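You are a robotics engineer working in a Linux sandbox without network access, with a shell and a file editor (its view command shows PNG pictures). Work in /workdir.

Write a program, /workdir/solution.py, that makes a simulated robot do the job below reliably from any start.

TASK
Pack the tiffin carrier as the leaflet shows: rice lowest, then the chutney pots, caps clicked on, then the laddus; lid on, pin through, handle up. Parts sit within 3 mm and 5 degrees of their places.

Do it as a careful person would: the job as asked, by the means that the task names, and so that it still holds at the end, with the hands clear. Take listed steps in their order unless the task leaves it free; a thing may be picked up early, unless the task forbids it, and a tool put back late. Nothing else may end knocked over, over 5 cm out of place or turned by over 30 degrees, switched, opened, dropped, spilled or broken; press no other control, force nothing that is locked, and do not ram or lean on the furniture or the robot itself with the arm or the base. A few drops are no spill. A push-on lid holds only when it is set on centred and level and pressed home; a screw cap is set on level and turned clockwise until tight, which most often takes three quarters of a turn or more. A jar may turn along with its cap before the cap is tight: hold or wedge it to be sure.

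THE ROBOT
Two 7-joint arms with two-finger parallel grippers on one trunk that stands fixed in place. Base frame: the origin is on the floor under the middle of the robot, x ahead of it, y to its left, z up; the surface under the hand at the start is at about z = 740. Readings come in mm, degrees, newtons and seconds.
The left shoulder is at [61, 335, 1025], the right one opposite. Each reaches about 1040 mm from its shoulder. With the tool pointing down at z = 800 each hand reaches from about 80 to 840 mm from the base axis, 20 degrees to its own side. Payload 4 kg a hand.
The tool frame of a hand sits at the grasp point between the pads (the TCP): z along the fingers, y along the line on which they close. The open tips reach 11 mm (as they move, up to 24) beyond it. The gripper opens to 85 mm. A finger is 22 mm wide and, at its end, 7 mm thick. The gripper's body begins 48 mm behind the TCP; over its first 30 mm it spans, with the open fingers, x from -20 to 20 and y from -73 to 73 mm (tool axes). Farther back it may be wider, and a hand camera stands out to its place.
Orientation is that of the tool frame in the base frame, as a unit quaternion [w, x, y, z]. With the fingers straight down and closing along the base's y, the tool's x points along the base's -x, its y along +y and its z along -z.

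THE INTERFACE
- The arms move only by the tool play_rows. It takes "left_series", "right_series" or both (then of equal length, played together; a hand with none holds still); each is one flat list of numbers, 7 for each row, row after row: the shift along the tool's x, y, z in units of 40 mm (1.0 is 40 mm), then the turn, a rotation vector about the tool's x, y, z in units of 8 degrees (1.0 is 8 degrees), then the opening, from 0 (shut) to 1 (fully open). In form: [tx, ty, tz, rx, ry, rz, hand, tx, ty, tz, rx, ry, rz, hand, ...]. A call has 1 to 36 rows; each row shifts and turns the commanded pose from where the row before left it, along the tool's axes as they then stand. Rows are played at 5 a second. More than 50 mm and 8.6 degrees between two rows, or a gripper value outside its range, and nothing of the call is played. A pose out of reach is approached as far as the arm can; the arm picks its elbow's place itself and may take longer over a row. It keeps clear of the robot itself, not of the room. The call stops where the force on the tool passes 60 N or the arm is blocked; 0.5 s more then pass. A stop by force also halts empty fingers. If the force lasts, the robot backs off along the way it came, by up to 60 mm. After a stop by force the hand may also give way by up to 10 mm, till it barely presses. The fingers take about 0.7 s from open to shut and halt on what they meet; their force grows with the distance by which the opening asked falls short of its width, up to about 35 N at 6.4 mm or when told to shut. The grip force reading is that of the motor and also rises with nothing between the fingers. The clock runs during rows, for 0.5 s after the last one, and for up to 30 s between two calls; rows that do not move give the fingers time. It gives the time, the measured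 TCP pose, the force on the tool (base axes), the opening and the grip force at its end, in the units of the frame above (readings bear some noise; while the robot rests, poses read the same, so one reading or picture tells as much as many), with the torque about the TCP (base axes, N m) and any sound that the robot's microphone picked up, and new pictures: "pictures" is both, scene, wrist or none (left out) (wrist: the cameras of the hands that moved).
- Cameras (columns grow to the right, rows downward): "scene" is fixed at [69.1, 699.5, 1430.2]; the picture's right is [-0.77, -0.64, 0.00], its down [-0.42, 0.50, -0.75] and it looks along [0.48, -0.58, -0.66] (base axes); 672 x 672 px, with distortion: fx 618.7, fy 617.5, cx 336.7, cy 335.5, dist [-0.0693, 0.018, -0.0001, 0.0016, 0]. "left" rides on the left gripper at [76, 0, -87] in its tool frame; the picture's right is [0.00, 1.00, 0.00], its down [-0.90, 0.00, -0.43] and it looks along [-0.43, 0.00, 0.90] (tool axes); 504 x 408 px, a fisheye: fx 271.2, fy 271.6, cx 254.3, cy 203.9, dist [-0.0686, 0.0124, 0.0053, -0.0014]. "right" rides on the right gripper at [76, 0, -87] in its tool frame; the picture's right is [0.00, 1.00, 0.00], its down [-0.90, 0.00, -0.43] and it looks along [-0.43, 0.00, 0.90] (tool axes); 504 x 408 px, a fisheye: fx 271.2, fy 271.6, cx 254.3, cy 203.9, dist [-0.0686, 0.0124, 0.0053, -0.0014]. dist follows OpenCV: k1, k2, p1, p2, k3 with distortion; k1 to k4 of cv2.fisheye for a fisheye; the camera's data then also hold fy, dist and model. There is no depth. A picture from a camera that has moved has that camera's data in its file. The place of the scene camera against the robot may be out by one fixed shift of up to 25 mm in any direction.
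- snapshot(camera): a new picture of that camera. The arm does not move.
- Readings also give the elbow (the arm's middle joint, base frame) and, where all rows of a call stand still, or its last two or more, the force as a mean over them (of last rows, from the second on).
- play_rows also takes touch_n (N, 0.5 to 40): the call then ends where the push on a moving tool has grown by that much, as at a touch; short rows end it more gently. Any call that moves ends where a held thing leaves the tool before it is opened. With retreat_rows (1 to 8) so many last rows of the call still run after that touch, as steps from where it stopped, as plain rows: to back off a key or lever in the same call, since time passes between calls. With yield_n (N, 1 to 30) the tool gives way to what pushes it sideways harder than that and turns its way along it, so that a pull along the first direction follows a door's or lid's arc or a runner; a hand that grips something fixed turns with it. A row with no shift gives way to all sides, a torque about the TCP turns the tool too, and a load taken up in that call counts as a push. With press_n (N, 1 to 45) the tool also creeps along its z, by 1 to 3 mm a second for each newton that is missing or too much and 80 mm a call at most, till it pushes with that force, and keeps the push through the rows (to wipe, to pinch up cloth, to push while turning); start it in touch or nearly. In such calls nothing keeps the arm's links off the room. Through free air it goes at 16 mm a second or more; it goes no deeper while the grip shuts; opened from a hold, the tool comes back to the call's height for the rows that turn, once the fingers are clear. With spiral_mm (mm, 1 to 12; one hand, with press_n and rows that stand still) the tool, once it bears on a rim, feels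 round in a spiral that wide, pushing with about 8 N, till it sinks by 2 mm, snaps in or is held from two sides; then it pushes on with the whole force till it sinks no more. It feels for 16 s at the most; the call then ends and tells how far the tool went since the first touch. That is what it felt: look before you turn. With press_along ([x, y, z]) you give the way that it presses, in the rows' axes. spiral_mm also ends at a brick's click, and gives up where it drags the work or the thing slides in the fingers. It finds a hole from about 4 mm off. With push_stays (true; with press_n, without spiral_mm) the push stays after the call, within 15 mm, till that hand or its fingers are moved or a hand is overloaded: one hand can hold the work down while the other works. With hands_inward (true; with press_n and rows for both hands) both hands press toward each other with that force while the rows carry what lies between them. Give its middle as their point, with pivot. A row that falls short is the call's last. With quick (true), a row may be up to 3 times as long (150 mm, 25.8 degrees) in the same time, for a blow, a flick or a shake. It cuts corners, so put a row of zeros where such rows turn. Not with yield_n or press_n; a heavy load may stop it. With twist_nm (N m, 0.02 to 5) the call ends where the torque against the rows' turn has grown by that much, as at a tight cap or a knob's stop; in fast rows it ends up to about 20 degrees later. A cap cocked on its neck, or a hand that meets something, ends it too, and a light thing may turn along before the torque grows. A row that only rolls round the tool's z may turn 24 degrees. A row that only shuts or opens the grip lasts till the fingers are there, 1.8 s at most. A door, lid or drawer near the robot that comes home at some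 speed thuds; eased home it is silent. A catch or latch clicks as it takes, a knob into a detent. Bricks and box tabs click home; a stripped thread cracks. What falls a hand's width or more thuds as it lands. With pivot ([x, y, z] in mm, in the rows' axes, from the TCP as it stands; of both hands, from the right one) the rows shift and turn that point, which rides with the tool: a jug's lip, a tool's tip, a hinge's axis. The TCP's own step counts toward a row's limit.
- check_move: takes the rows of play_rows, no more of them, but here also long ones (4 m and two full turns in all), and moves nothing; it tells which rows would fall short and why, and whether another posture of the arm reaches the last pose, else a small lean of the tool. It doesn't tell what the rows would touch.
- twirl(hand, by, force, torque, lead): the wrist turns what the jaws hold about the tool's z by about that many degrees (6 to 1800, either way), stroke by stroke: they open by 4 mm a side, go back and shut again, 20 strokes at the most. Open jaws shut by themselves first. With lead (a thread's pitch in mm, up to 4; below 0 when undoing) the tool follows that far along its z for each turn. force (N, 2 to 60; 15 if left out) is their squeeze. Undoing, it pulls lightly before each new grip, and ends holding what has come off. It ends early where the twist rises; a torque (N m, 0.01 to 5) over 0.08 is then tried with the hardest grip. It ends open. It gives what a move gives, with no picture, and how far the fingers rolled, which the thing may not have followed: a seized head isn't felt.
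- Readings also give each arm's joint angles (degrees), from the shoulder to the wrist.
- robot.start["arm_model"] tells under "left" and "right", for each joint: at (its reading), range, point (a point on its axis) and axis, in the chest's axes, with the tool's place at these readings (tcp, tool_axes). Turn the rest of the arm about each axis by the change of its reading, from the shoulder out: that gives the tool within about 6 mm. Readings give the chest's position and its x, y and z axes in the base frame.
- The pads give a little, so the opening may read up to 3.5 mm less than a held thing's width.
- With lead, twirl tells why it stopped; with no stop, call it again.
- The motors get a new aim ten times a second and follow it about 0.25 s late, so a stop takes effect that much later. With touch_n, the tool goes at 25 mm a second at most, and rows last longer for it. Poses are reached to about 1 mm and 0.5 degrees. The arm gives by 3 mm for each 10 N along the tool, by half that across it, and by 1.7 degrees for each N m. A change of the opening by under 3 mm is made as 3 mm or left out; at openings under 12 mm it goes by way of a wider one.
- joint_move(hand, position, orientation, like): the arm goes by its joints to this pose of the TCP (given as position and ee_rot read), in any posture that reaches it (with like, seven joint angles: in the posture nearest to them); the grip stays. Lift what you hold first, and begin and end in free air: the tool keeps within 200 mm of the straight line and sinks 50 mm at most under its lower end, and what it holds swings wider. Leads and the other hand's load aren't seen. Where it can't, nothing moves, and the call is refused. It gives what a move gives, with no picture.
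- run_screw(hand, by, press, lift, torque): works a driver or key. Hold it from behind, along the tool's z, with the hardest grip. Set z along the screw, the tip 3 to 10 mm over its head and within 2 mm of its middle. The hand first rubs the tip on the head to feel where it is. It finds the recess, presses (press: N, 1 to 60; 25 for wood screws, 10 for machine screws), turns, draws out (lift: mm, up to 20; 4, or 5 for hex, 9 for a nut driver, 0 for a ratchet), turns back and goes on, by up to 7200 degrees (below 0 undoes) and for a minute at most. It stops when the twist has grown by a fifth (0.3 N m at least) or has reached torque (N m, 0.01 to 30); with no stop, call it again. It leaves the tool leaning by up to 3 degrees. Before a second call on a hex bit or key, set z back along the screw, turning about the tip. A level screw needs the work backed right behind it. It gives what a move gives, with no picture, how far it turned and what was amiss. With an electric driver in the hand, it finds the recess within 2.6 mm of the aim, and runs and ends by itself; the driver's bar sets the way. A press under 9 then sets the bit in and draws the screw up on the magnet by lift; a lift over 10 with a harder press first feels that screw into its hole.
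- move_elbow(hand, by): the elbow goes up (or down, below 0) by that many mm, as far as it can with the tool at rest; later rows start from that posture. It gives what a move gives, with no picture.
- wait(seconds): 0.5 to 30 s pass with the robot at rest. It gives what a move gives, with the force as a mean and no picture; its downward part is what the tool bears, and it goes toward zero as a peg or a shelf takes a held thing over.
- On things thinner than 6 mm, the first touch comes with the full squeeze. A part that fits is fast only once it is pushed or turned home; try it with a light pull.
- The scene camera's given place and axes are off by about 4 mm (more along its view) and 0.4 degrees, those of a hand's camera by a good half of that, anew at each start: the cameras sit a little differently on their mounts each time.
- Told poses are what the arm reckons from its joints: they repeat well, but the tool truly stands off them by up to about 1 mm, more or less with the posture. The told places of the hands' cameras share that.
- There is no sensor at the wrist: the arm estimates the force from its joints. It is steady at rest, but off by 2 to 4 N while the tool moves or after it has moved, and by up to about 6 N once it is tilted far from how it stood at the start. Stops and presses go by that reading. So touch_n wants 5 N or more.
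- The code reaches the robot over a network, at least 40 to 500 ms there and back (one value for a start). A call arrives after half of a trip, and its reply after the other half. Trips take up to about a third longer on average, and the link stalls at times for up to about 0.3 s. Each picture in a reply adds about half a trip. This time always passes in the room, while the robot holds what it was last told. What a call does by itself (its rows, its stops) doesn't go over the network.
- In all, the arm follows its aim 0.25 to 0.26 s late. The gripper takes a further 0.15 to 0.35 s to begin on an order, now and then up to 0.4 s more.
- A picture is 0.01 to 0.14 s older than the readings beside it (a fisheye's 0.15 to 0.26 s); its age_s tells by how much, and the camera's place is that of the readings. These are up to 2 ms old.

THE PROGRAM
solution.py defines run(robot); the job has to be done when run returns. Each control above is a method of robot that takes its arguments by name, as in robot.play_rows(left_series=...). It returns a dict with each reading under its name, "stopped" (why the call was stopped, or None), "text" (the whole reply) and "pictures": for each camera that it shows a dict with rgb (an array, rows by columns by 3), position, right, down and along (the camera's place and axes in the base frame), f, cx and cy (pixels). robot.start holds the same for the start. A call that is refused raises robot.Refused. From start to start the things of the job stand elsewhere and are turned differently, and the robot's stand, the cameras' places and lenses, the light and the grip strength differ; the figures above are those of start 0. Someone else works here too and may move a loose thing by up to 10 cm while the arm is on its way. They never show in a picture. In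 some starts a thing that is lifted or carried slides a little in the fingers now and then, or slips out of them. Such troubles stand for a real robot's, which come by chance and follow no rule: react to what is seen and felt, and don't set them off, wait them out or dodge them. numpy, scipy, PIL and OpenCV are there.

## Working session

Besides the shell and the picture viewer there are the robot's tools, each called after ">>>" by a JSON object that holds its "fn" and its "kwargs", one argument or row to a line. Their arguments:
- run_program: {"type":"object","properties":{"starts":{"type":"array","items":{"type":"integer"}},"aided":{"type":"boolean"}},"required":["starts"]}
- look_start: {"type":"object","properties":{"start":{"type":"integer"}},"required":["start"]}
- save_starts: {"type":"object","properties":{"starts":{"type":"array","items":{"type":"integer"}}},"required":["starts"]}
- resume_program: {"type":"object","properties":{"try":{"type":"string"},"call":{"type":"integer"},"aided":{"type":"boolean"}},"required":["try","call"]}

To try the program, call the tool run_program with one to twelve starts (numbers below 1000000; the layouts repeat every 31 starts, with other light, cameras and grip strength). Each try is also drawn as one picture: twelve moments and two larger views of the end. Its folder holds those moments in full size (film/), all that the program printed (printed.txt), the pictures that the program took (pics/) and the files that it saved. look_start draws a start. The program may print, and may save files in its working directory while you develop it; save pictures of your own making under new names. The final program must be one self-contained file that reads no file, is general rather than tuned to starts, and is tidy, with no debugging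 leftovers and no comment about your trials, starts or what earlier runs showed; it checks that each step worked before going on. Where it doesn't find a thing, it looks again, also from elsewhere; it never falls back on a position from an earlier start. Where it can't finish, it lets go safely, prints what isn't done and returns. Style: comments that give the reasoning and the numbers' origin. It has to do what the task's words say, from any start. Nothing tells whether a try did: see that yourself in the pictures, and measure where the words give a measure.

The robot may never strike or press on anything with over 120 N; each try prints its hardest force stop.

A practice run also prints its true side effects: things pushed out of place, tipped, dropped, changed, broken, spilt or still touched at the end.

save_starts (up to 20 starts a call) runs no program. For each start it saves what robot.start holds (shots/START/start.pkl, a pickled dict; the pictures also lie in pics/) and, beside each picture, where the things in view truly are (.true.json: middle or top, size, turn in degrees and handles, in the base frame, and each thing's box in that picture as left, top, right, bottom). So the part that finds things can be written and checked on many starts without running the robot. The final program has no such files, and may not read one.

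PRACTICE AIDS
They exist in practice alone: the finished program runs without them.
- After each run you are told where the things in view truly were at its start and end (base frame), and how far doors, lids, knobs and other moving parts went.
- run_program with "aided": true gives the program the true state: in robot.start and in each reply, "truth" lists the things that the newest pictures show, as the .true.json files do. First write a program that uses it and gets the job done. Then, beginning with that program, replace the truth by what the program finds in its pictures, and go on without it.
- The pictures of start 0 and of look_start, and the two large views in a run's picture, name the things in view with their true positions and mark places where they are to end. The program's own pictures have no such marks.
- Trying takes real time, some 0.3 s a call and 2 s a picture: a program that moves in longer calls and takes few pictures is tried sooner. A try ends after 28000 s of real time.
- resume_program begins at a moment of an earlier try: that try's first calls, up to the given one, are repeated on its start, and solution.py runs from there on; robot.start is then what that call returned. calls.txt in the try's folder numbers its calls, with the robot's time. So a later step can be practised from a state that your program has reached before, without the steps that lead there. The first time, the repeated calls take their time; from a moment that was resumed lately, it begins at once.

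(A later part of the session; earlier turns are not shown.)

View /workdir/v/m.png

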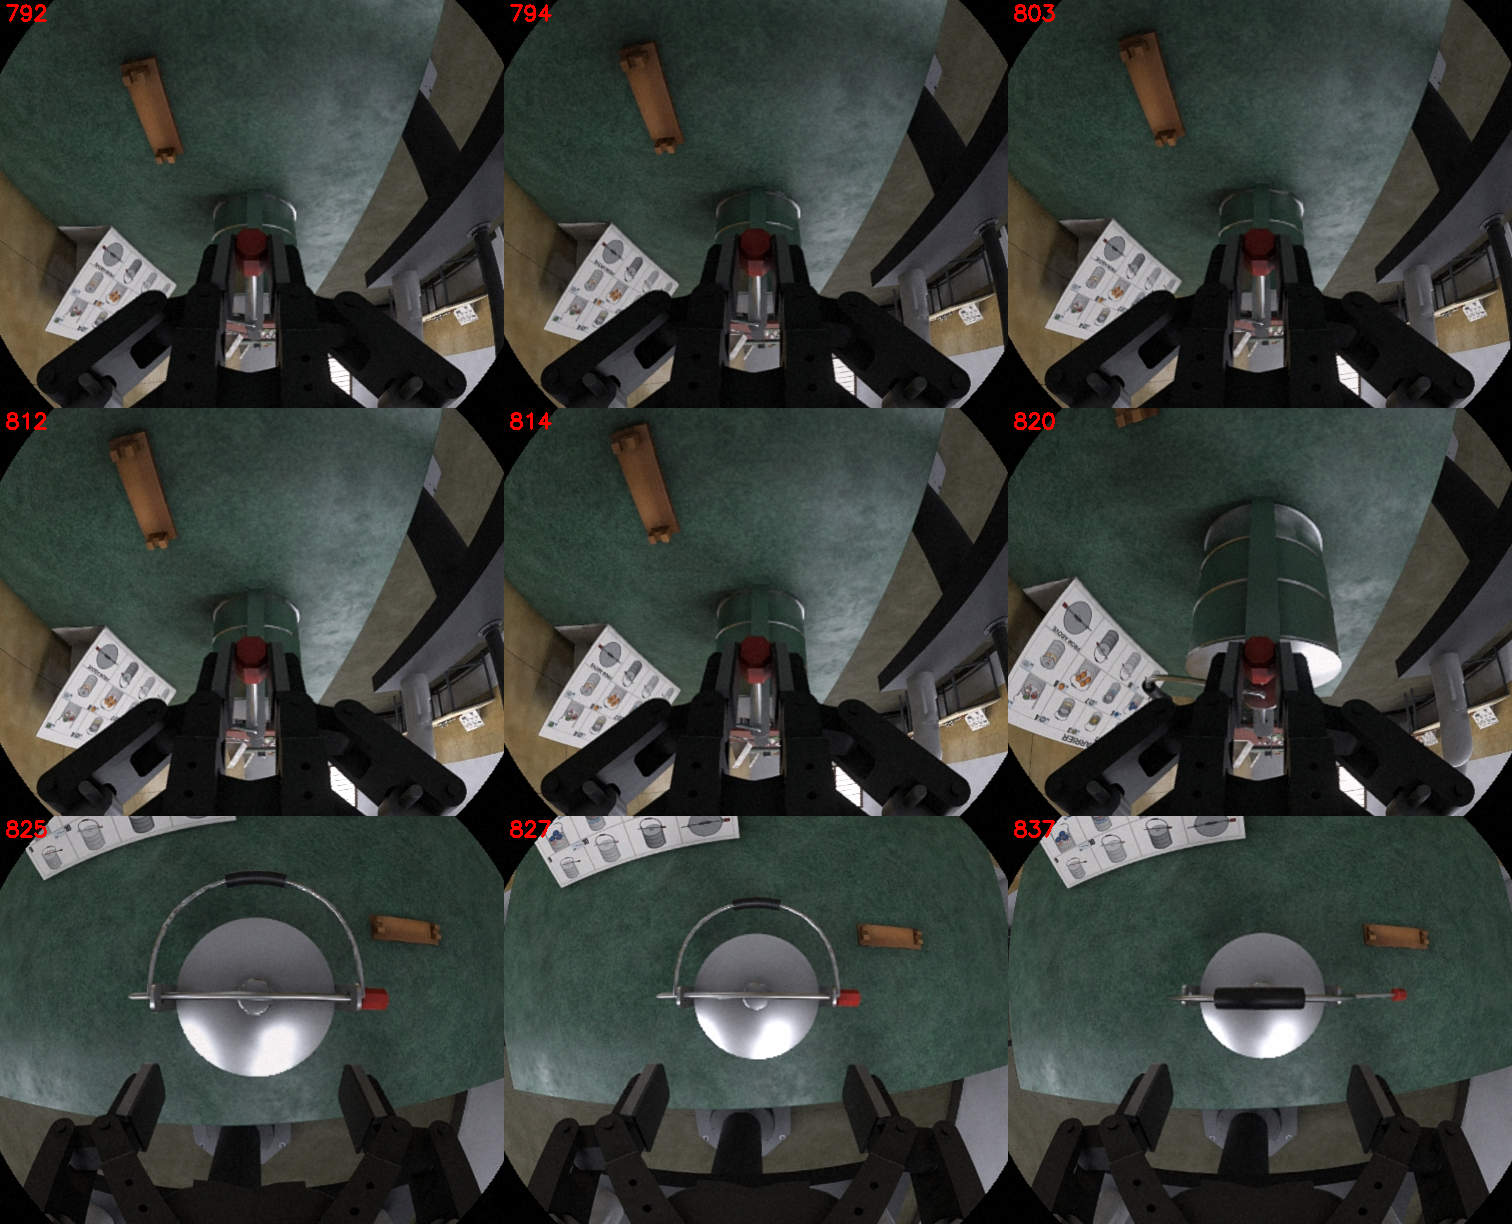

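```bash
cd /workdir/dev; wc -l s*.py; cat s6.py
```

```text
   208 s1.py
   163 s1_old.py
   221 s2.py
   139 s2_old.py
   269 s3.py
   143 s3_old.py
   480 s4.py
   402 s5.py
   775 s6.py
   413 s6_024.py
   506 s6_025.py
    13 show.py
    46 sim.py
  2112 sol33.py
  1843 sol_025.py
    12 st1.py
    19 st2.py
    25 st3.py
    20 st4.py
  7809 total


# ---------------------------------------------------------------- carrying

# Where else the pin's tip may truly be, as mm (down, aside); a hole leaves it 2 mm of play. Its weight turns it down.
PIN_SEARCH = ((0, 0), (3, 0), (0, 2.5), (0, -2.5), (-3, 0), (6, 0), (3, 2.5), (3, -2.5), (9, 0))
SLIDES = np.arange(-20, 20.1, 0.5)  # things slide straight up or down in the fingers


class Carry:
    """One thing's way in one hand, from its stand to its place."""

    def __init__(self, scene, stand, low=False):
        self.scene, self.source, self.low = scene, stand, low
        self.arm, self.thing, self.hold = stand[:3]
        self.in_hand = None                # the thing's pose in tool axes, while it is held
        self.taken = self.first = None     # that pose as the fingers closed, and a picture of it
        self.slid = 0.0                    # how far it has slid since
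        self.heard = self.arm.rig.clicks   # a cap may click as early as it is set down
        self.number = None                 # of the step that packs it
        self.aim = self.seen = None        # in frame axes: where it is to stand, and where it was last seen
        self.grasp = None                  # in frame axes: the tool's pose that holds it there, counted from its foot
        self.left_at = None                # the tool's pose as it let go there, until that has gone into `grasp`

    @property
    def top(self):
        """The TCP's height for crossing the table."""
        if self.low and self.in_hand:
            return self.source.pose.out(self.hold.tool.p)[2] + LOW
        return self.scene.top(self.thing)

    def way_up(self, tool, slant=False):
        return self.arm.ascent(tool, slant, self.top)

    def rise(self, slant=False):
        self.arm.play(self.way_up(self.arm.pose, slant)[1:], still=2)

    def lower(self, way):
        """Goes down a way up, feeling for anything that has come into it."""
        for stop in way[::-1]:
            if self.arm.feel(stop, 5):
                self.scene.touches.append(self.arm.pose)
                raise Trouble(f"something is in the way of the {self.thing.name}")

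    def sight(self, by):
        view, thing = self.arm.look(), self.thing
        if thing.in_view(view) and not thing.refit([view], by):
            raise Trouble(f"the {thing.name} is no longer where it was")
        return view

    def reach(self, action):
        """Brings the fingers down round the thing, acts and rises again.

        Someone may move it at any time, so it is looked at from the top, halfway and between the fingers.
        """
        arm, thing, slant = self.arm, self.thing, self.source.slant
        thing.pose = self.source.pose

        def way():
            return self.way_up(thing.pose @ self.hold.tool, slant)

        arm.travel(way()[-1], opening=self.hold.opening)
        self.scene.check_around(thing, self.sight(10))
        try:
            self.lower(way()[4:-1:3])
            self.sight(4)
            # Among other things, or rolled so that one of them meets the table, the fingers close where they stop.
            if isinstance(thing, Fallen) or abs(way()[0].R[2, 1]) > 0.05:
                self.lower(way()[2:3])
                arm.feel(way()[0], 3)
            else:
                self.lower([way()[0], way()[2]] if slant else way()[:1])
            if not thing.still_there(arm.look()):
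                raise Trouble(f"the {thing.name} is no longer where it was")
            action(self)
        finally:
            if self.in_hand is None:
                arm.pivot = np.zeros(3)
                if arm.opening != self.hold.opening:
                    arm.grip(self.hold.opening)
                self.rise(slant)
            else:
                arm.play(self.scene.bent_inward(self.source, self.way_up(arm.pose, slant))[1:], still=2)

    def squeeze(self, lightly=False):
        arm, hold = self.arm, self.hold
        if self.thing.shape == "laddu":
            # 2.5 mm short of its width gives about 6 N. With less than that, the fingers chatter.
            arm.grip(37.6)
            if arm.width < 39.9:
                asked = arm.width - 2.5
                arm.grip(44)  # the opening only follows changes of over 3 mm
                arm.grip(asked)
        else:
            # 2 mm short of a thing's width gives some 10 N, 4 mm 20 N and 7 mm the full 35 N.
            arm.grip(hold.width - (2 if lightly else 4 if self.thing.shape == "pot" else 7.5))
        if not self.grips() or arm.width > hold.width + 4:
            raise Trouble(f"the fingers missed the {self.thing.name}")

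    def grips(self):
        """Whether something keeps the fingers from the opening asked.

        Free ones read up to 0.5 mm over it and, unless they are nearly shut, no force.
        """
        arm = self.arm
        return arm.width > arm.opening + 1.3 or arm.opening > 20 and arm.read("finger_force") > 1.5

    def close(self):
        seen, planned = self.arm.pose.inverse() @ self.thing.pose, self.hold.tool.inverse()
        self.squeeze()
        self.first = self.arm.look()
        # The jaws centre a thing along their closing line, and a tier's wall across it too; the rest is as it was seen.
        self.in_hand = self.taken = planned.moved((seen.p - planned.p) * (self.thing.shape != "tier", 0, 1))
        self.arm.pivot = self.in_hand.out(PIN_TIP / 2 * X * (self.thing.shape == "pin"))

    def release(self):
        self.arm.grip(self.hold.release)
        self.in_hand, self.arm.pivot = None, np.zeros(3)

    def let_go(self):
        """Releases the thing at its place in the frame."""
        self.left_at = self.arm.pose
        self.release()

    def slide_marks(self, view):
        """How well a view shows the load at each of the SLIDES."""
        thing, moves = self.thing, np.array(shifts(1, *np.outer(SLIDES, Z)))
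        found = [evidence(thing.outline, border, view.tool @ self.taken, [view], moves)
                 for border in (None, thing.kind.border)]
        return gaussian_filter1d(sum(total / max(count, 1) for total, count in found), 2)

    def track(self, view):
        """Follows a slide once the load shows clearly at another height, and hardly at the present one.

        Only the change since the first picture counts, which leaves the camera's errors out.
        """
        first, now = self.slide_marks(self.first) * (np.abs(SLIDES) <= 4), self.slide_marks(view)
        slides = SLIDES - SLIDES[first.argmax()]
        if 0.6 * first.max() < now.max() and now[np.abs(slides - self.slid) <= 1].max() < 0.6 * now.max():
            self.slid = slides[now.argmax()]
            self.in_hand = self.taken.moved(self.slid * Z @ view.tool.R)

    def look(self):
        """A picture past the load, whose pose in the fingers is checked first."""
        view, thing = self.arm.look(), self.thing
        if not self.grips():
            raise Slip(f"the {thing.name} has left the hand")
        if thing.is_round:
            self.track(view)
        thing.pose = view.tool @ self.in_hand
        return view.without(thing.hull()) if thing.is_round else view

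    def head_end(self, view, glare=np.inf):
        """The last row of the picture that shows the held pin's red head, or anything brighter than the glare."""
        column, row = np.int32(view.project(view.tool.out(self.taken.p)))
        tones = view.tones[:row + 35, column - 12:column + 13]
        head = (tones @ (1, 0.5, 0) > 0.62) | (tones[..., 2] > glare)  # 0.62 lies between red and wood
        return np.flatnonzero(head.mean(1) > 0.25).max(initial=0)

    def check_hold(self, view):
        """The fittings leave no room for a load that has slid far; it has to be taken anew."""
        if self.thing.shape == "pin":  # 9 rows are 4 mm of slide or 16 degrees of droop; a highlight bleaches the red
            slid = self.head_end(view, 0.5) < self.head_end(self.first) - 8
        else:
            slid = abs(self.slid) > 7
        if slid:
            raise Trouble(f"the {self.thing.name} has slid in the fingers")

    def set_down(self, goal, early):
        """Lowers the load until it bears. Returns whether that is no more than `early` mm above the goal."""
        arm = self.arm
        if self.thing.shape == "laddu":  # its light hold would slide before a touch is felt
            arm.feel(goal.moved(0.5 * Z), 3)
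        elif not arm.feel(goal.moved(-20 * Z), 2):
            raise Trouble(f"the {self.thing.name} finds nothing to stand on")
        return arm.pose.p[2] - goal.p[2] < early

    def shift_to(self, goal):
        """Moves a load that stands in the frame by a few mm, just off its floor."""
        goal = goal.lifted_to(self.arm.pose.p[2])
        self.arm.move(self.arm.pose.moved(2 * Z), goal.moved(2 * Z), step=2, still=2)
        self.set_down(goal, 3)

    def turn_upright(self):
        """Between the strokes the fingers stay on either side of the thing, so that it can't roll off."""
        arm, thing = self.arm, self.thing
        arm.pivot = (tip_reach(self.hold.width) - PAD) * Z
        rolls = thing.shape == "cap" and thing.tilt == 180
        for start, end in strokes(self.source):
            arm.move(arm.pose.moved(3 * Z), start.moved(3 * Z), start, step=6, still=2)
            self.squeeze(lightly=rolls)
            arm.move(start.moved(18 * Z), end.moved(18 * Z), end.moved(8 * Z), step=6, still=2)
            self.set_down(end, 0)
            if rolls:
                # On its rim a cap would topple back. It is rolled 40 degrees further, turning between the pads.
                return arm.move(arm.pose.moved(polar(-18, thing.yaw, -4)), step=3, still=2)
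            arm.grip(self.hold.opening)

    def leave(self, stand):
        """Puts the load down on the table."""
        arm = self.arm

        def way():
            return self.way_up(stand.pose @ self.in_hand.inverse(), stand.slant)

        arm.travel(way()[-1], top=self.top)
        self.look()
        try:
            self.lower(way()[3:-1:3])
            self.look()
            if not self.set_down(way()[0], 22):
                raise Trouble(f"something is in the way of the {self.thing.name}")
            self.release()
            self.thing.pose = stand.pose
        finally:
            self.rise(stand.slant)

    def sight_frame(self, R):
        """Looks at the frame from above. Past any load but the pin, too little shows for more than a fine correction."""
        arm, frame = self.arm, self.scene.frame
        arm.travel(arm.viewpoint(frame.pose.p, frame.pose.R @ R, self.top), top=self.top)
        view = self.look()
        if self.thing.is_round:
            found = frame.fit([view], shifts(4, X, Y)) or frame.shows_rim(view)
        else:
            found = frame.refit([view], 14)
        if not found:
            raise Trouble("the frame is no longer where it was")
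        self.check_hold(view)
        return view

    def pack(self, fitting, pot=None):
        """Lowers the load to its place in the frame, a cap onto its pot."""
        arm, frame = self.arm, self.scene.frame
        place = Pose(at_height(pot.seen if pot else self.aim, self.aim[2]), fitting.place.R)

        def goal():
            return frame.pose @ place.moved(miss) @ self.in_hand.inverse()

        # A load that lands on a rim, 5 mm (a cap 7 mm) too high, is tried again a little to each side. Not so the
        # lid, which could catch on an upright and swing in the fingers: it is let go there, and nudged in later.
        early = {"cap": 5, "lid": 9}.get(self.thing.shape, 3.2)
        for miss in (0 * X, *polar(1.5, heading(place.p) + np.array([180, 60, 300]))):
            view = self.sight_frame(place.R @ self.in_hand.R.T)
            seen = pot and frame.holds(pot.thing, place.p - CAP_SEAT * Z, view)
            if seen is not None:
                place = Pose(at_height(seen, place.p[2]), place.R)
            arm.move(goal().moved(fitting.entry), step=30, still=2)
            try:
                self.lower([goal().moved(25 * Z)])
                self.check_hold(self.look())
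                self.lower([goal().moved(10 * Z)])
                if self.set_down(goal(), early):
                    if pot:
                        self.click(frame.pose @ Pose(self.aim, place.R) @ self.in_hand.inverse())
                    return self.let_go()
            finally:
                self.rise()
        raise Trouble(f"the {self.thing.name} does not come to rest at its height")

    def inspect(self, frame, view):
        """Finds the packed thing in a view from above. Returns whether it is there."""
        seen = frame.holds(self.thing, self.aim if self.seen is None else at_height(self.seen, self.aim[2]), view)
        if seen is not None:
            self.seen = seen
            if self.left_at:
                self.grasp, self.left_at = (frame.pose.inverse() @ self.left_at).moved(-seen), None
        return seen is not None

    def nudge(self, frame):
        """Takes the packed thing again as it was left, and moves it to its aim."""
        arm = self.arm
        start = (frame.pose @ self.grasp.moved(self.seen)).lifted_to(TABLE + self.aim[2] + self.hold.tool.p[2])
        arm.travel(arm.drawn_in(start.lifted_to(CRUISE)), opening=self.hold.release)
        arm.move(start.moved(max(TABLE + FRAME_TOP + 40 - start.p[2], 20) * Z))
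        try:
            self.lower([start])
            self.squeeze()
            off = arm.pose.R @ (start.into(arm.pose.p) * (1, 0, 1))  # along the closing line, the jaws take that out
            self.shift_to(start.moved(flat(off + frame.pose.R @ (self.aim - self.seen))))
        finally:
            self.let_go()
            self.rise()

    @property
    def clicked(self):
        return self.arm.rig.clicks > self.heard

    def press(self):
        """Pushes straight down, harder and harder, until the cap clicks or the fingers slide down over it."""
        arm, level = self.arm, self.arm.pose.p[2]
        # The arm gives twice as much along the tool as across it: this way of creeping pushes straight down.
        along, resting = unit((-Z @ arm.pose.R) * (0.5, 0.5, 1)), arm.read("force")[2]
        for force in (12, 20, 26, 32, 38, 45):
            if not self.clicked and arm.pose.p[2] > level - 5:
                arm.play([], still=8, press_n=force, press_along=[float(v) for v in along])
        for _ in range(4):  # the arm's springing, 0.3 mm for each newton, is taken back the way it came
            push = arm.read("force")[2] - resting
            if push > 3:
                arm.move(arm.pose.moved(-(0.3 * push + 0.8) * arm.pose.R @ along), step=4, still=2)

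    def press_with_tips(self, held):
< truncated lines 324-489 >
...ll things lies near a place on the table, and how; None if none does."""
        arm, spots = self.arm_near(p), self.scene.spots_around(p, reach)
        views = self.close_views(arm, p) or [self.use(arm).travel(arm.viewpoint(p, arm.pose.R)) or arm.look()]
        return next(filter(None, (examine(name, spots, views) for name in names if len(spots))), None)

    def follow(self, thing, reach=16):
        """Puts what a close look shows in the place of a small thing, and returns it. A fallen pot may be any."""
        self.scene.loose.remove(thing)
        names = sorted((name for name in KINDS if name.endswith(thing.shape)), key=lambda name: name != thing.name)
        found = self.look_closely(names, thing.pose.p, reach)
        self.scene.loose += filter(None, [found])
        return found

    def search_frame(self):
        """A missing small thing that lies in the top tier, else a packed one that has been knocked; or None."""
        scene, frame = self.scene, self.scene.frame
        layer = [carry for carry in self.uppermost() if carry.thing.shape in Fallen.SHAPES]
        if frame.stacked not in (1, 2, 3) or not (layer or self.missing_small()):
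            return None
        arm = self.arm_near(frame.pose.p)
        views = [self.overview(arm)]
        for p in frame.pose.out(polar(55, (90, 210, 330))):
            arm.travel(arm.viewpoint(p, views[0].tool.R))
            views.append(arm.look())
        scene.inside = [carry.thing for carry in layer if any(carry.inspect(frame, view) for view in views)]

        def find(name):
            rest = views
            for thing in scene.inside:
                if thing.shape in (name.split()[-1], "cap"):  # what could be taken for it
                    rest = [view.without(thing.hull()) for view in rest]
            return examine(name, frame.spots_inside(), rest)

        stray = next(filter(None, map(find, self.missing_small())), None)
        for carry in layer:
            if not stray and carry.thing not in scene.inside and carry.thing.shape != "cap":
                self.book(carry, False)
                stray = find(carry.thing.name)
        return stray

    def find_stray(self):
        """Looks for a small thing that the survey has missed, in the frame and at odd spots. The clearest find counts."""
        best = self.search_frame()
        for p in self.scene.odd if self.missing_small() else ():
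            if best is None or best.strength < 0.33:
                found = self.look_closely(self.missing_small(), p)
                best = max(filter(None, (best, found)), key=lambda thing: thing.strength, default=None)
        if best:
            self.scene.loose.append(best)
            self.scene.odd = [p for p in self.scene.odd if self.missing() and apart(p, best.pose.p) > 40]

    def stand_up(self, thing):
        """Brings a fallen thing upright onto the table, looking after each move how it has come to lie."""
        scene, name = self.scene, thing.name
        for _ in range(6):
            if not isinstance(thing, Fallen):
                return
            stand = scene.turning_stand(thing, thing.pose)
            if stand:
                self.take(stand, Carry.turn_upright)
            if stand or self.shift_low(thing) or self.set_aside(thing):
                thing = self.follow(thing, 40)  # a cap falls over by 32 mm
            elif not thing.on_table:
                scene.give += 4
            elif not self.make_room(thing):
                break
        raise Trouble(f"the {name} can't be stood upright")

    def shift_low(self, thing):
        take = thing.on_table and self.scene.any_stand(thing)
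        leave = take and self.scene.low_way(take)
        if leave:
            self.take(take, low=True).leave(leave)
        return bool(leave)

    def take_stock(self, moved):
        """After a setback: makes sure how things lie, and stands up on the table what has fallen."""
        scene, last = self.scene, self.carry
        for thing in moved:
            if thing.shape in Fallen.SHAPES:
                self.follow(thing)
        for carry in self.packed.values():
            carry.left_at = None  # the frame may have been moved since
        if last and last.number is not None and last.thing.shape not in Fallen.SHAPES and last.thing.name in self.missing():
            self.book(last)  # it may have dropped into its place
        for carry in self.uppermost():
            if carry.thing.shape not in Fallen.SHAPES:
                self.confirm(carry)
        for _ in range(6):
            self.find_stray()
            fallen = [thing for thing in scene.loose if isinstance(thing, Fallen)]
            if not fallen:
                break
            self.stand_up(fallen[0])
        if self.missing() and self.setbacks < 2:  # later on, it may come to light as others are packed
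            raise Trouble("not found: " + ", ".join(self.missing()))
        if self.packed:
            self.true_up(self.overview(self.uppermost()[-1].arm))

    def close_views(self, arm, point):
        """Views of a point of the table from 200 mm off, from as many as three sides."""
        views, obstacles = [], self.scene.obstacles()
        for lean, yaw in product((0, 20, -40, -20), range(0, 360, 20)):
            R = pointing_down(yaw, lean)
            way = arm.ascent(Pose(at_height(point, TABLE) - 110 * R[:, 2], R))
            if len(views) < 3 and all(apart(way[0].out(arm.mount), view.camera.p) > 110 for view in views) \
                    and arm.ease(way[0]) > 1 and all(clearance(arm.balls(p, FULL_OPENING), obstacles) > 15 for p in way):
                self.use(arm).travel(*way[::-1], opening=FULL_OPENING)
                views.append(arm.look())
        return views

    def overview(self, arm, attempt=0):
        """A picture from above the frame, with an upright on either side and the fingers out of the way."""
        frame = self.scene.frame
        poses = [arm.viewpoint(frame.pose.p, pointing_down(frame.pose.yaw + yaw, lean))
                 for lean in (-20, -10, 0, 10) for yaw in (270, 90, 240, 300, 60, 120)]
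        misses = [apart(pose.out(arm.mount), frame.pose.p) + 999 * (arm.ease(pose) < -1) for pose in poses]
        self.use(arm).travel(poses[np.argsort(np.maximum(misses, 30), kind="stable")[attempt]], opening=FULL_OPENING)
        view = arm.look()
        if not self.todo:
            frame.find_handle(view)
        if not frame.refit([view], 6):
            raise Trouble("the frame is no longer where it was")
        return view

    def take(self, stand, action=Carry.close, low=False):
        self.use(stand.arm)
        self.carry = Carry(self.scene, stand, low)
        self.carry.reach(action)
        return self.carry

    def set_aside(self, thing, kept=(), then=None):
        way = self.scene.way_aside(thing, kept, then)
        if way:
            self.take(way[0]).leave(way[1])
        return bool(way)

    def make_room(self, thing):
        """Sets the nearest neighbour aside that stands within a hand's width of the thing."""
        around = np.array([(*thing.pose.p, thing.kind.radius + 90)])
        gaps = {t: clearance(around, [t.posts()]) for t in self.scene.loose if t is not thing}
        return any(self.set_aside(t, kept=[around]) for t in sorted(gaps, key=gaps.get) if gaps[t] < 0)

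    def lay_pin_flat(self, pin):
        arm = self.use(self.arm_near(pin.pose.p))
        R = pointing_down(heading(arm.shoulder - pin.pose.p), -20)
        # Its height shows only in views from both sides.
        pin.locate([arm.travel(arm.viewpoint(pin.pose.out((80, side, 0)), R)) or arm.look() for side in (-110, 110, 0)])
        if not (self.set_aside(pin, then=len(STEPS) - 1) or self.set_aside(pin)):
            raise Trouble("the pin can't be reached")

    def prepare(self):
        """Lays the pin flat, and puts the empty frame where the hands can work in it."""
        scene = self.scene
        if not self.packed and (not scene.suits(scene.frame.pose, 1.5) or scene.shuts_in(scene.frame.pose, scene.loose)):
            scene.goal = scene.frame_goal()
        for pin in [t for t in scene.loose if t.shape == "pin" and not t.is_flat]:
            self.lay_pin_flat(pin)
        while scene.goal:
            for thing in scene.in_the_way(scene.goal.p):
                if not self.set_aside(thing):
                    raise Trouble(f"the {thing.name} is in the way")
            take, leave = scene.frame_way(scene.goal)
            self.take(take).leave(leave)
            self.overview(take.arm)
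            if abs(wrap(leave.pose.yaw - scene.goal.yaw)) < 1:
                scene.goal = None

    def plan(self, number):
        """A stand and a fitting for a step. A thing out of reach or hemmed in is first put elsewhere."""
        scene, name = self.scene, STEPS[number].name
        for _ in range(4):
            things = [t for t in scene.loose if t.name == name and not isinstance(t, Fallen)]
            if not things:
                raise Trouble(f"no upright {name} is to be seen")
            things.sort(key=lambda t: apart(t.pose.p, scene.frame.pose.p), reverse=True)
            way = scene.direct_way(number, [(t, t.pose) for t in things])
            if way:
                return way
            if not (any(self.set_aside(t, then=number) for t in things) or self.make_room(things[0])):
                break
        raise Trouble(f"the {name} can't be brought to its place")

    def step(self, number):
        stand, fitting = self.plan(number)
        scene, thing = self.scene, stand.thing
        if thing.shape == "pin":
            self.overview(stand.arm)
        carry = self.take(stand)
        carry.number, carry.grasp = number, Pose(0 * Z, fitting.place.R) @ stand.hold.tool
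        # The aim lies halfway between the leaflet's place in the frame and that in the tier below.
        carry.aim = fitting.place.p + self.offset / 2 * (thing.shape != "pin")
        if thing.shape == "pin":
            carry.thread(fitting)
        else:
            carry.pack(fitting, self.packed[number - len(POT_SLOTS)] if thing.shape == "cap" else None)
        scene.loose.remove(thing)
        self.book(carry)
        view = self.confirm(carry)
        scene.fresh, scene.touches, scene.setbacks, self.setbacks = False, [], 0, 0
        self.true_up(view)

    def confirm(self, carry):
        """A view from above that shows a packed thing at its place. For a cap, its click is proof enough."""
        for attempt in range(3):
            view = self.overview(carry.arm, attempt)
            if carry.inspect(self.scene.frame, view) or attempt == 2 and carry.thing.shape == "cap":
                return view
        self.book(carry, False)
        raise Trouble(f"the {carry.thing.name} is not at its place")

    def follow_stack(self, view):
        """Keeps the aims of the small things up with their tier, which pressing on the caps drags by 1 or 2 mm."""
        top = self.packed[max(number for number, carry in self.packed.items() if carry.thing.is_big)]
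        if top.inspect(self.scene.frame, view):
            self.offset = flat(top.seen)
        for carry in self.uppermost():
            if carry.thing.shape in Fallen.SHAPES:
                carry.aim = STEPS[carry.number].place + self.offset / 2

    def true_up(self, view):
        """Nudges the uppermost things to their places; a hand that packs one may also have brushed the next."""
        frame = self.scene.frame

        def excess(carry):
            # A pot shifts again under its cap. Of the 3 mm allowed, over half is left for the picture's error.
            return apart(carry.seen, carry.aim) - {"pot": 2.5, "tier": 1, "lid": 1}.get(carry.thing.shape, 1.2)

        for nudges_left in range(4, -1, -1):
            self.follow_stack(view)
            worst = max((c for c in self.uppermost() if c.inspect(frame, view)), key=excess, default=None)
            if not (worst and excess(worst) > 0 and nudges_left):
                return
            self.use(worst.arm)
            worst.nudge(frame)
            view = self.overview(worst.arm)

    def raise_handle(self):
        """Swings the handle up to its stop by its grip, until a picture shows it there."""
        frame = self.scene.frame
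        arm, R = next(handle_ways(self.arms, frame.pose), (None, None))
        if arm is None:
            raise Trouble("the handle can't be reached")
        for each in self.arms:
            each.cruise = TABLE + HINGE_Z + HANDLE_REACH + 45
        for _ in range(4):
            self.overview(arm)
            if frame.raised > RAISED - 3:
                self.finished = True
                return self.use(None)
            arc = [handle_grasp(frame.pose, R, raised) for raised in np.arange(frame.raised, RAISED + 2.5, 2.5)]
            arm.travel(*arm.ascent(arc[0])[:2:-1], opening=30)
            try:
                if not arm.feel(arc[0], 5):
                    arm.grip(11.5)  # lightly, so that the grip can roll between the pads
                    arm.play(arc, still=2)
            except Slip as slip:
                print(slip)
            finally:
                arm.grip(30)
                arm.move(arm.pose.moved(-20 * arm.pose.R[:, 2]), step=10)
        raise Trouble("the handle does not stay up")

    def put_down(self):
        """Frees the hand, on free table if there is any."""
        carry, scene = self.carry, self.scene
        if carry is None or carry.in_hand is None:
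            return
        carry.low, kept = False, [np.array([(*scene.frame.pose.p, 250)])]  # the frame may have been moved by 100 mm
        for _ in range(4):
            if not carry.grips():
                break
            stand = carry.thing is not scene.frame and scene.free_stand(carry.arm, carry.thing, carry.hold, kept)
            try:
                return carry.leave(stand or carry.source)
            except Trouble as trouble:
                print(trouble)
                kept.append(np.array([(*(stand or carry.source).pose.p, 80)]))
        else:
            carry.arm.feel(carry.arm.pose.lifted_to(TABLE), 5)
        carry.release()

    def run(self):
        for arm in self.arms:
            arm.park()
        while not self.finished and self.setbacks < 10 and self.surveys < 50:
            try:
                self.put_down()
                self.take_stock(self.survey())
                self.prepare()
                while self.todo:
                    self.step(self.todo[0])
                self.raise_handle()
            except Trouble as trouble:
                print(trouble)
                self.setbacks += not isinstance(trouble, Slip)  # slips come by chance, and are no fault of the way
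        self.put_down()
        self.use(None)


def run(robot):
    job = Job(robot)
    try:
        job.run()
    except Trouble as trouble:
        print(trouble)
    if not job.finished:
        print("Not done:", ", ".join([STEPS[number].name for number in job.todo] + ["handle"]))
```

```bash
cd /workdir/dev; sed -n 320,492p s6.py
```

```text
        with suppress(Trouble):  # once it has clicked, the cap must be let go whatever happens
            self.press()
            if not self.clicked:  # a weak grip bears only 20 N, which is less than some caps take
                self.press_with_tips(self.arm.pose.lifted_to(level))
            if self.clicked:
                self.shift_to(goal)
        if not self.clicked:
            raise Trouble("the cap does not click")

    def thread(self, fitting):
        """Pushes the pin through both uprights."""
        arm, frame, place = self.arm, self.scene.frame, fitting.place

        def goal(tip, z=HOLE_Z):
            return frame.pose @ Pose((tip + PIN_TIP, 0, z), place.R) @ self.in_hand.inverse()

        def strain():
            view = self.look()
            self.check_hold(view)
            return np.array([arm.read("force") @ frame.pose.R[:, 0], frame.tipping(view)])

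        def goes_to(tip, free):
            """A pin that misses a hole tips the carrier by 2 degrees, with 3 to 5 N. One sign alone may be noise."""
            now = arm.pose.out(self.in_hand.out(PIN_TIP * X))
            arm.move(arm.pose.moved(frame.pose.out((tip, 0, HOLE_Z)) - now), step=3, still=3)
            return (strain() - free) @ (1, 1.5) < 4.5

        def passes(hole):
            arm.move(goal(hole + 7), step=6, still=3)
            free = strain()
            return goes_to(hole - 12, free) and goes_to(hole - 22, free)

        for down, aside in PIN_SEARCH:
            self.in_hand = self.taken
            self.sight_frame(place.R @ self.in_hand.R.T)
            # A pin that has drooped in the fingers is turned back by bearing its end on the upright's top.
            arm.travel(*self.way_up(goal(UPRIGHT_X - 30, FRAME_TOP + 1))[::-1], top=self.top)
            arm.move(*(goal(UPRIGHT_X + tip, FRAME_TOP + 10) for tip in (-30, 14)), goal(UPRIGHT_X + 14), step=10)
            self.in_hand = self.taken @ Pose(0 * X, turn((0, down, aside), np.degrees(1 / PIN_TIP)))
            try:
                if passes(UPRIGHT_X) and passes(-UPRIGHT_X):
                    arm.move(goal(place.p[0] - PIN_TIP), step=4, still=2)
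                    self.let_go()
                    return arm.move(arm.pose.moved(-50 * arm.pose.R[:, 2]), step=15)
            finally:
                if self.in_hand is not None:
                    arm.move(goal(UPRIGHT_X + 14), step=8)
        raise Trouble("the pin does not find its holes")


# --------------------------------------------------------------------- job

# Bearing, distance, roll and lean of the views over the table; the rolled ones help to calibrate.
SURVEY = ((22, 380, 0, -20), (22, 600, 0, -20), (-18, 600, 0, -20), (-18, 380, 0, -20), (0, 500, 100, 0), (0, 500, -100, 0))


class Job:
    def __init__(self, robot):
        self.rig = Rig(robot)
        self.arms = list(self.rig.arms)
        self.scene = self.carry = self.active = None
        self.packed = {}           # the carry of each step that is done, by the step's number
        self.offset = np.zeros(3)  # how far the top tier stands off the frame's middle
        self.surveys, self.setbacks, self.finished = 0, 0, False

    @property
    def todo(self):
        return [number for number in range(len(STEPS)) if number not in self.packed]

    def missing(self):
        return Counter(STEPS[number].name for number in self.todo) - Counter(thing.name for thing in self.scene.loose)

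    def missing_small(self):
        return [name for name in self.missing() if name.split()[-1] in Fallen.SHAPES]

    def book(self, carry, done=True):
        """Counts a step as done, or as no longer done."""
        if done:
            self.packed[carry.number] = carry
        else:
            del self.packed[carry.number]
        self.scene.frame.stack(sum(c.thing.is_big for c in self.packed.values()), self.scene.frame.raised)

    def uppermost(self):
        """The carries of the packed things that a hand can get at."""
        layer = {}
        for number, carry in sorted(self.packed.items()):
            # A tier or the lid hides all that came before, and the hand can't get at it under what comes after.
            layer = {slot: c for slot, c in layer.items() if not (c.thing.is_big or carry.thing.is_big)}
            layer[round(heading(STEPS[number].place))] = carry
        return list(layer.values())

    def arm_near(self, p):
        return min(self.arms, key=lambda arm: apart(arm.shoulder, p))

    def use(self, arm):
        """Only one arm is over the table at a time; with None, neither is."""
        if self.active not in (None, arm):
            self.active.park()
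        self.active = arm
        return arm

    def sweep(self, arm, stations, skew):
        views = []
        for bearing, far, roll, lean in stations:
            pose = arm.station((bearing + skew) * arm.side, far + 2 * skew, arm.cruise + 20, roll * arm.side, lean)
            self.use(arm).travel(arm.drawn_in(pose), opening=FULL_OPENING)
            views.append(arm.look())
        return views

    def survey(self):
        """Finds what is left to pack, each time from other places. Returns what has moved since the last time."""
        wanted = Counter(["frame"] + [STEPS[number].name for number in self.todo])
        before, skew = self.scene, (0, 9, -9)[self.surveys % 3]
        self.surveys += 1
        self.use(None)
        views = {arm: self.sweep(arm, SURVEY, skew) for arm in self.arms[::-1]}
        table = TableMap(sum(views.values(), []))
        for arm in self.arms:
            outer = [(62, far, 0, -20) for far in (600, 380)
                     if table.on_table[table.cells(arm.station(62 * arm.side, far, 0).p)]]
            views[arm] += self.sweep(arm, outer, skew)
        if not before:  # an arm that sees too little of the table to calibrate on has no work there either
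            errors = {arm: calibrate(views[arm]) for arm in self.arms}
            views = {arm: views[arm] for arm in self.arms if errors[arm] is not None}
        table = TableMap(sum(views.values(), []))
        known, stack = [], (0, FOLDED)
        if before:
            doubtful = [t for t in before.loose if isinstance(t, Fallen)] + [self.carry and self.carry.thing]
            known = [t for t in (before.frame, *before.loose) if t not in doubtful and t.stays(table.views)]
            stack = before.frame.stacked, before.frame.raised
        things = find_things(table, wanted, known, *stack)
        if not any(thing.name == "frame" for thing in things):
            raise Trouble("the frame is not to be seen")
        self.arms = [arm for arm in self.arms if arm in views]
        self.scene = scene = Scene(table, things, self.arms, self.setbacks, before.touches if before else [])
        if self.missing():
            scene.mark_odd_spots()
        table.forget_pictures()
        for arm in () if before else self.arms:
            # Views from close over free table tell the camera's shift from its turn.
            spots = islice(scene.free_poses(Thing("tier", standing(Z)), [arm]), 1)
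            error = calibrate(views[arm] + [view for spot in spots for view in self.close_views(arm, spot.p)])
            arm.mount_error = errors[arm] if error is None else error
        self.use(None)
        return [thing for thing in scene.loose if before and thing not in known]

    def look_closely(self, names, p, reach=16):
        """Which of the small things lies near a place on the table, and how; None if none does."""
        arm, spots = self.arm_near(p), self.scene.spots_around(p, reach)
        views = self.close_views(arm, p) or [self.use(arm).travel(arm.viewpoint(p, arm.pose.R)) or arm.look()]
        return next(filter(None, (examine(name, spots, views) for name in names if len(spots))), None)

    def follow(self, thing, reach=16):
        """Puts what a close look shows in the place of a small thing, and returns it. A fallen pot may be any."""
        self.scene.loose.remove(thing)
        names = sorted((name for name in KINDS if name.endswith(thing.shape)), key=lambda name: name != thing.name)
        found = self.look_closely(names, thing.pose.p, reach)
        self.scene.loose += filter(None, [found])
        return found

    def search_frame(self):
        """A missing small thing that lies in the top tier, else a packed one that has been knocked; or None."""
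        scene, frame = self.scene, self.scene.frame
        layer = [carry for carry in self.uppermost() if carry.thing.shape in Fallen.SHAPES]
        if frame.stacked not in (1, 2, 3) or not (layer or self.missing_small()):
            return None
        arm = self.arm_near(frame.pose.p)
        views = [self.overview(arm)]
        for p in frame.pose.out(polar(55, (90, 210, 330))):
            arm.travel(arm.viewpoint(p, views[0].tool.R))
            views.append(arm.look())
        scene.inside = [carry.thing for carry in layer if any(carry.inspect(frame, view) for view in views)]
```

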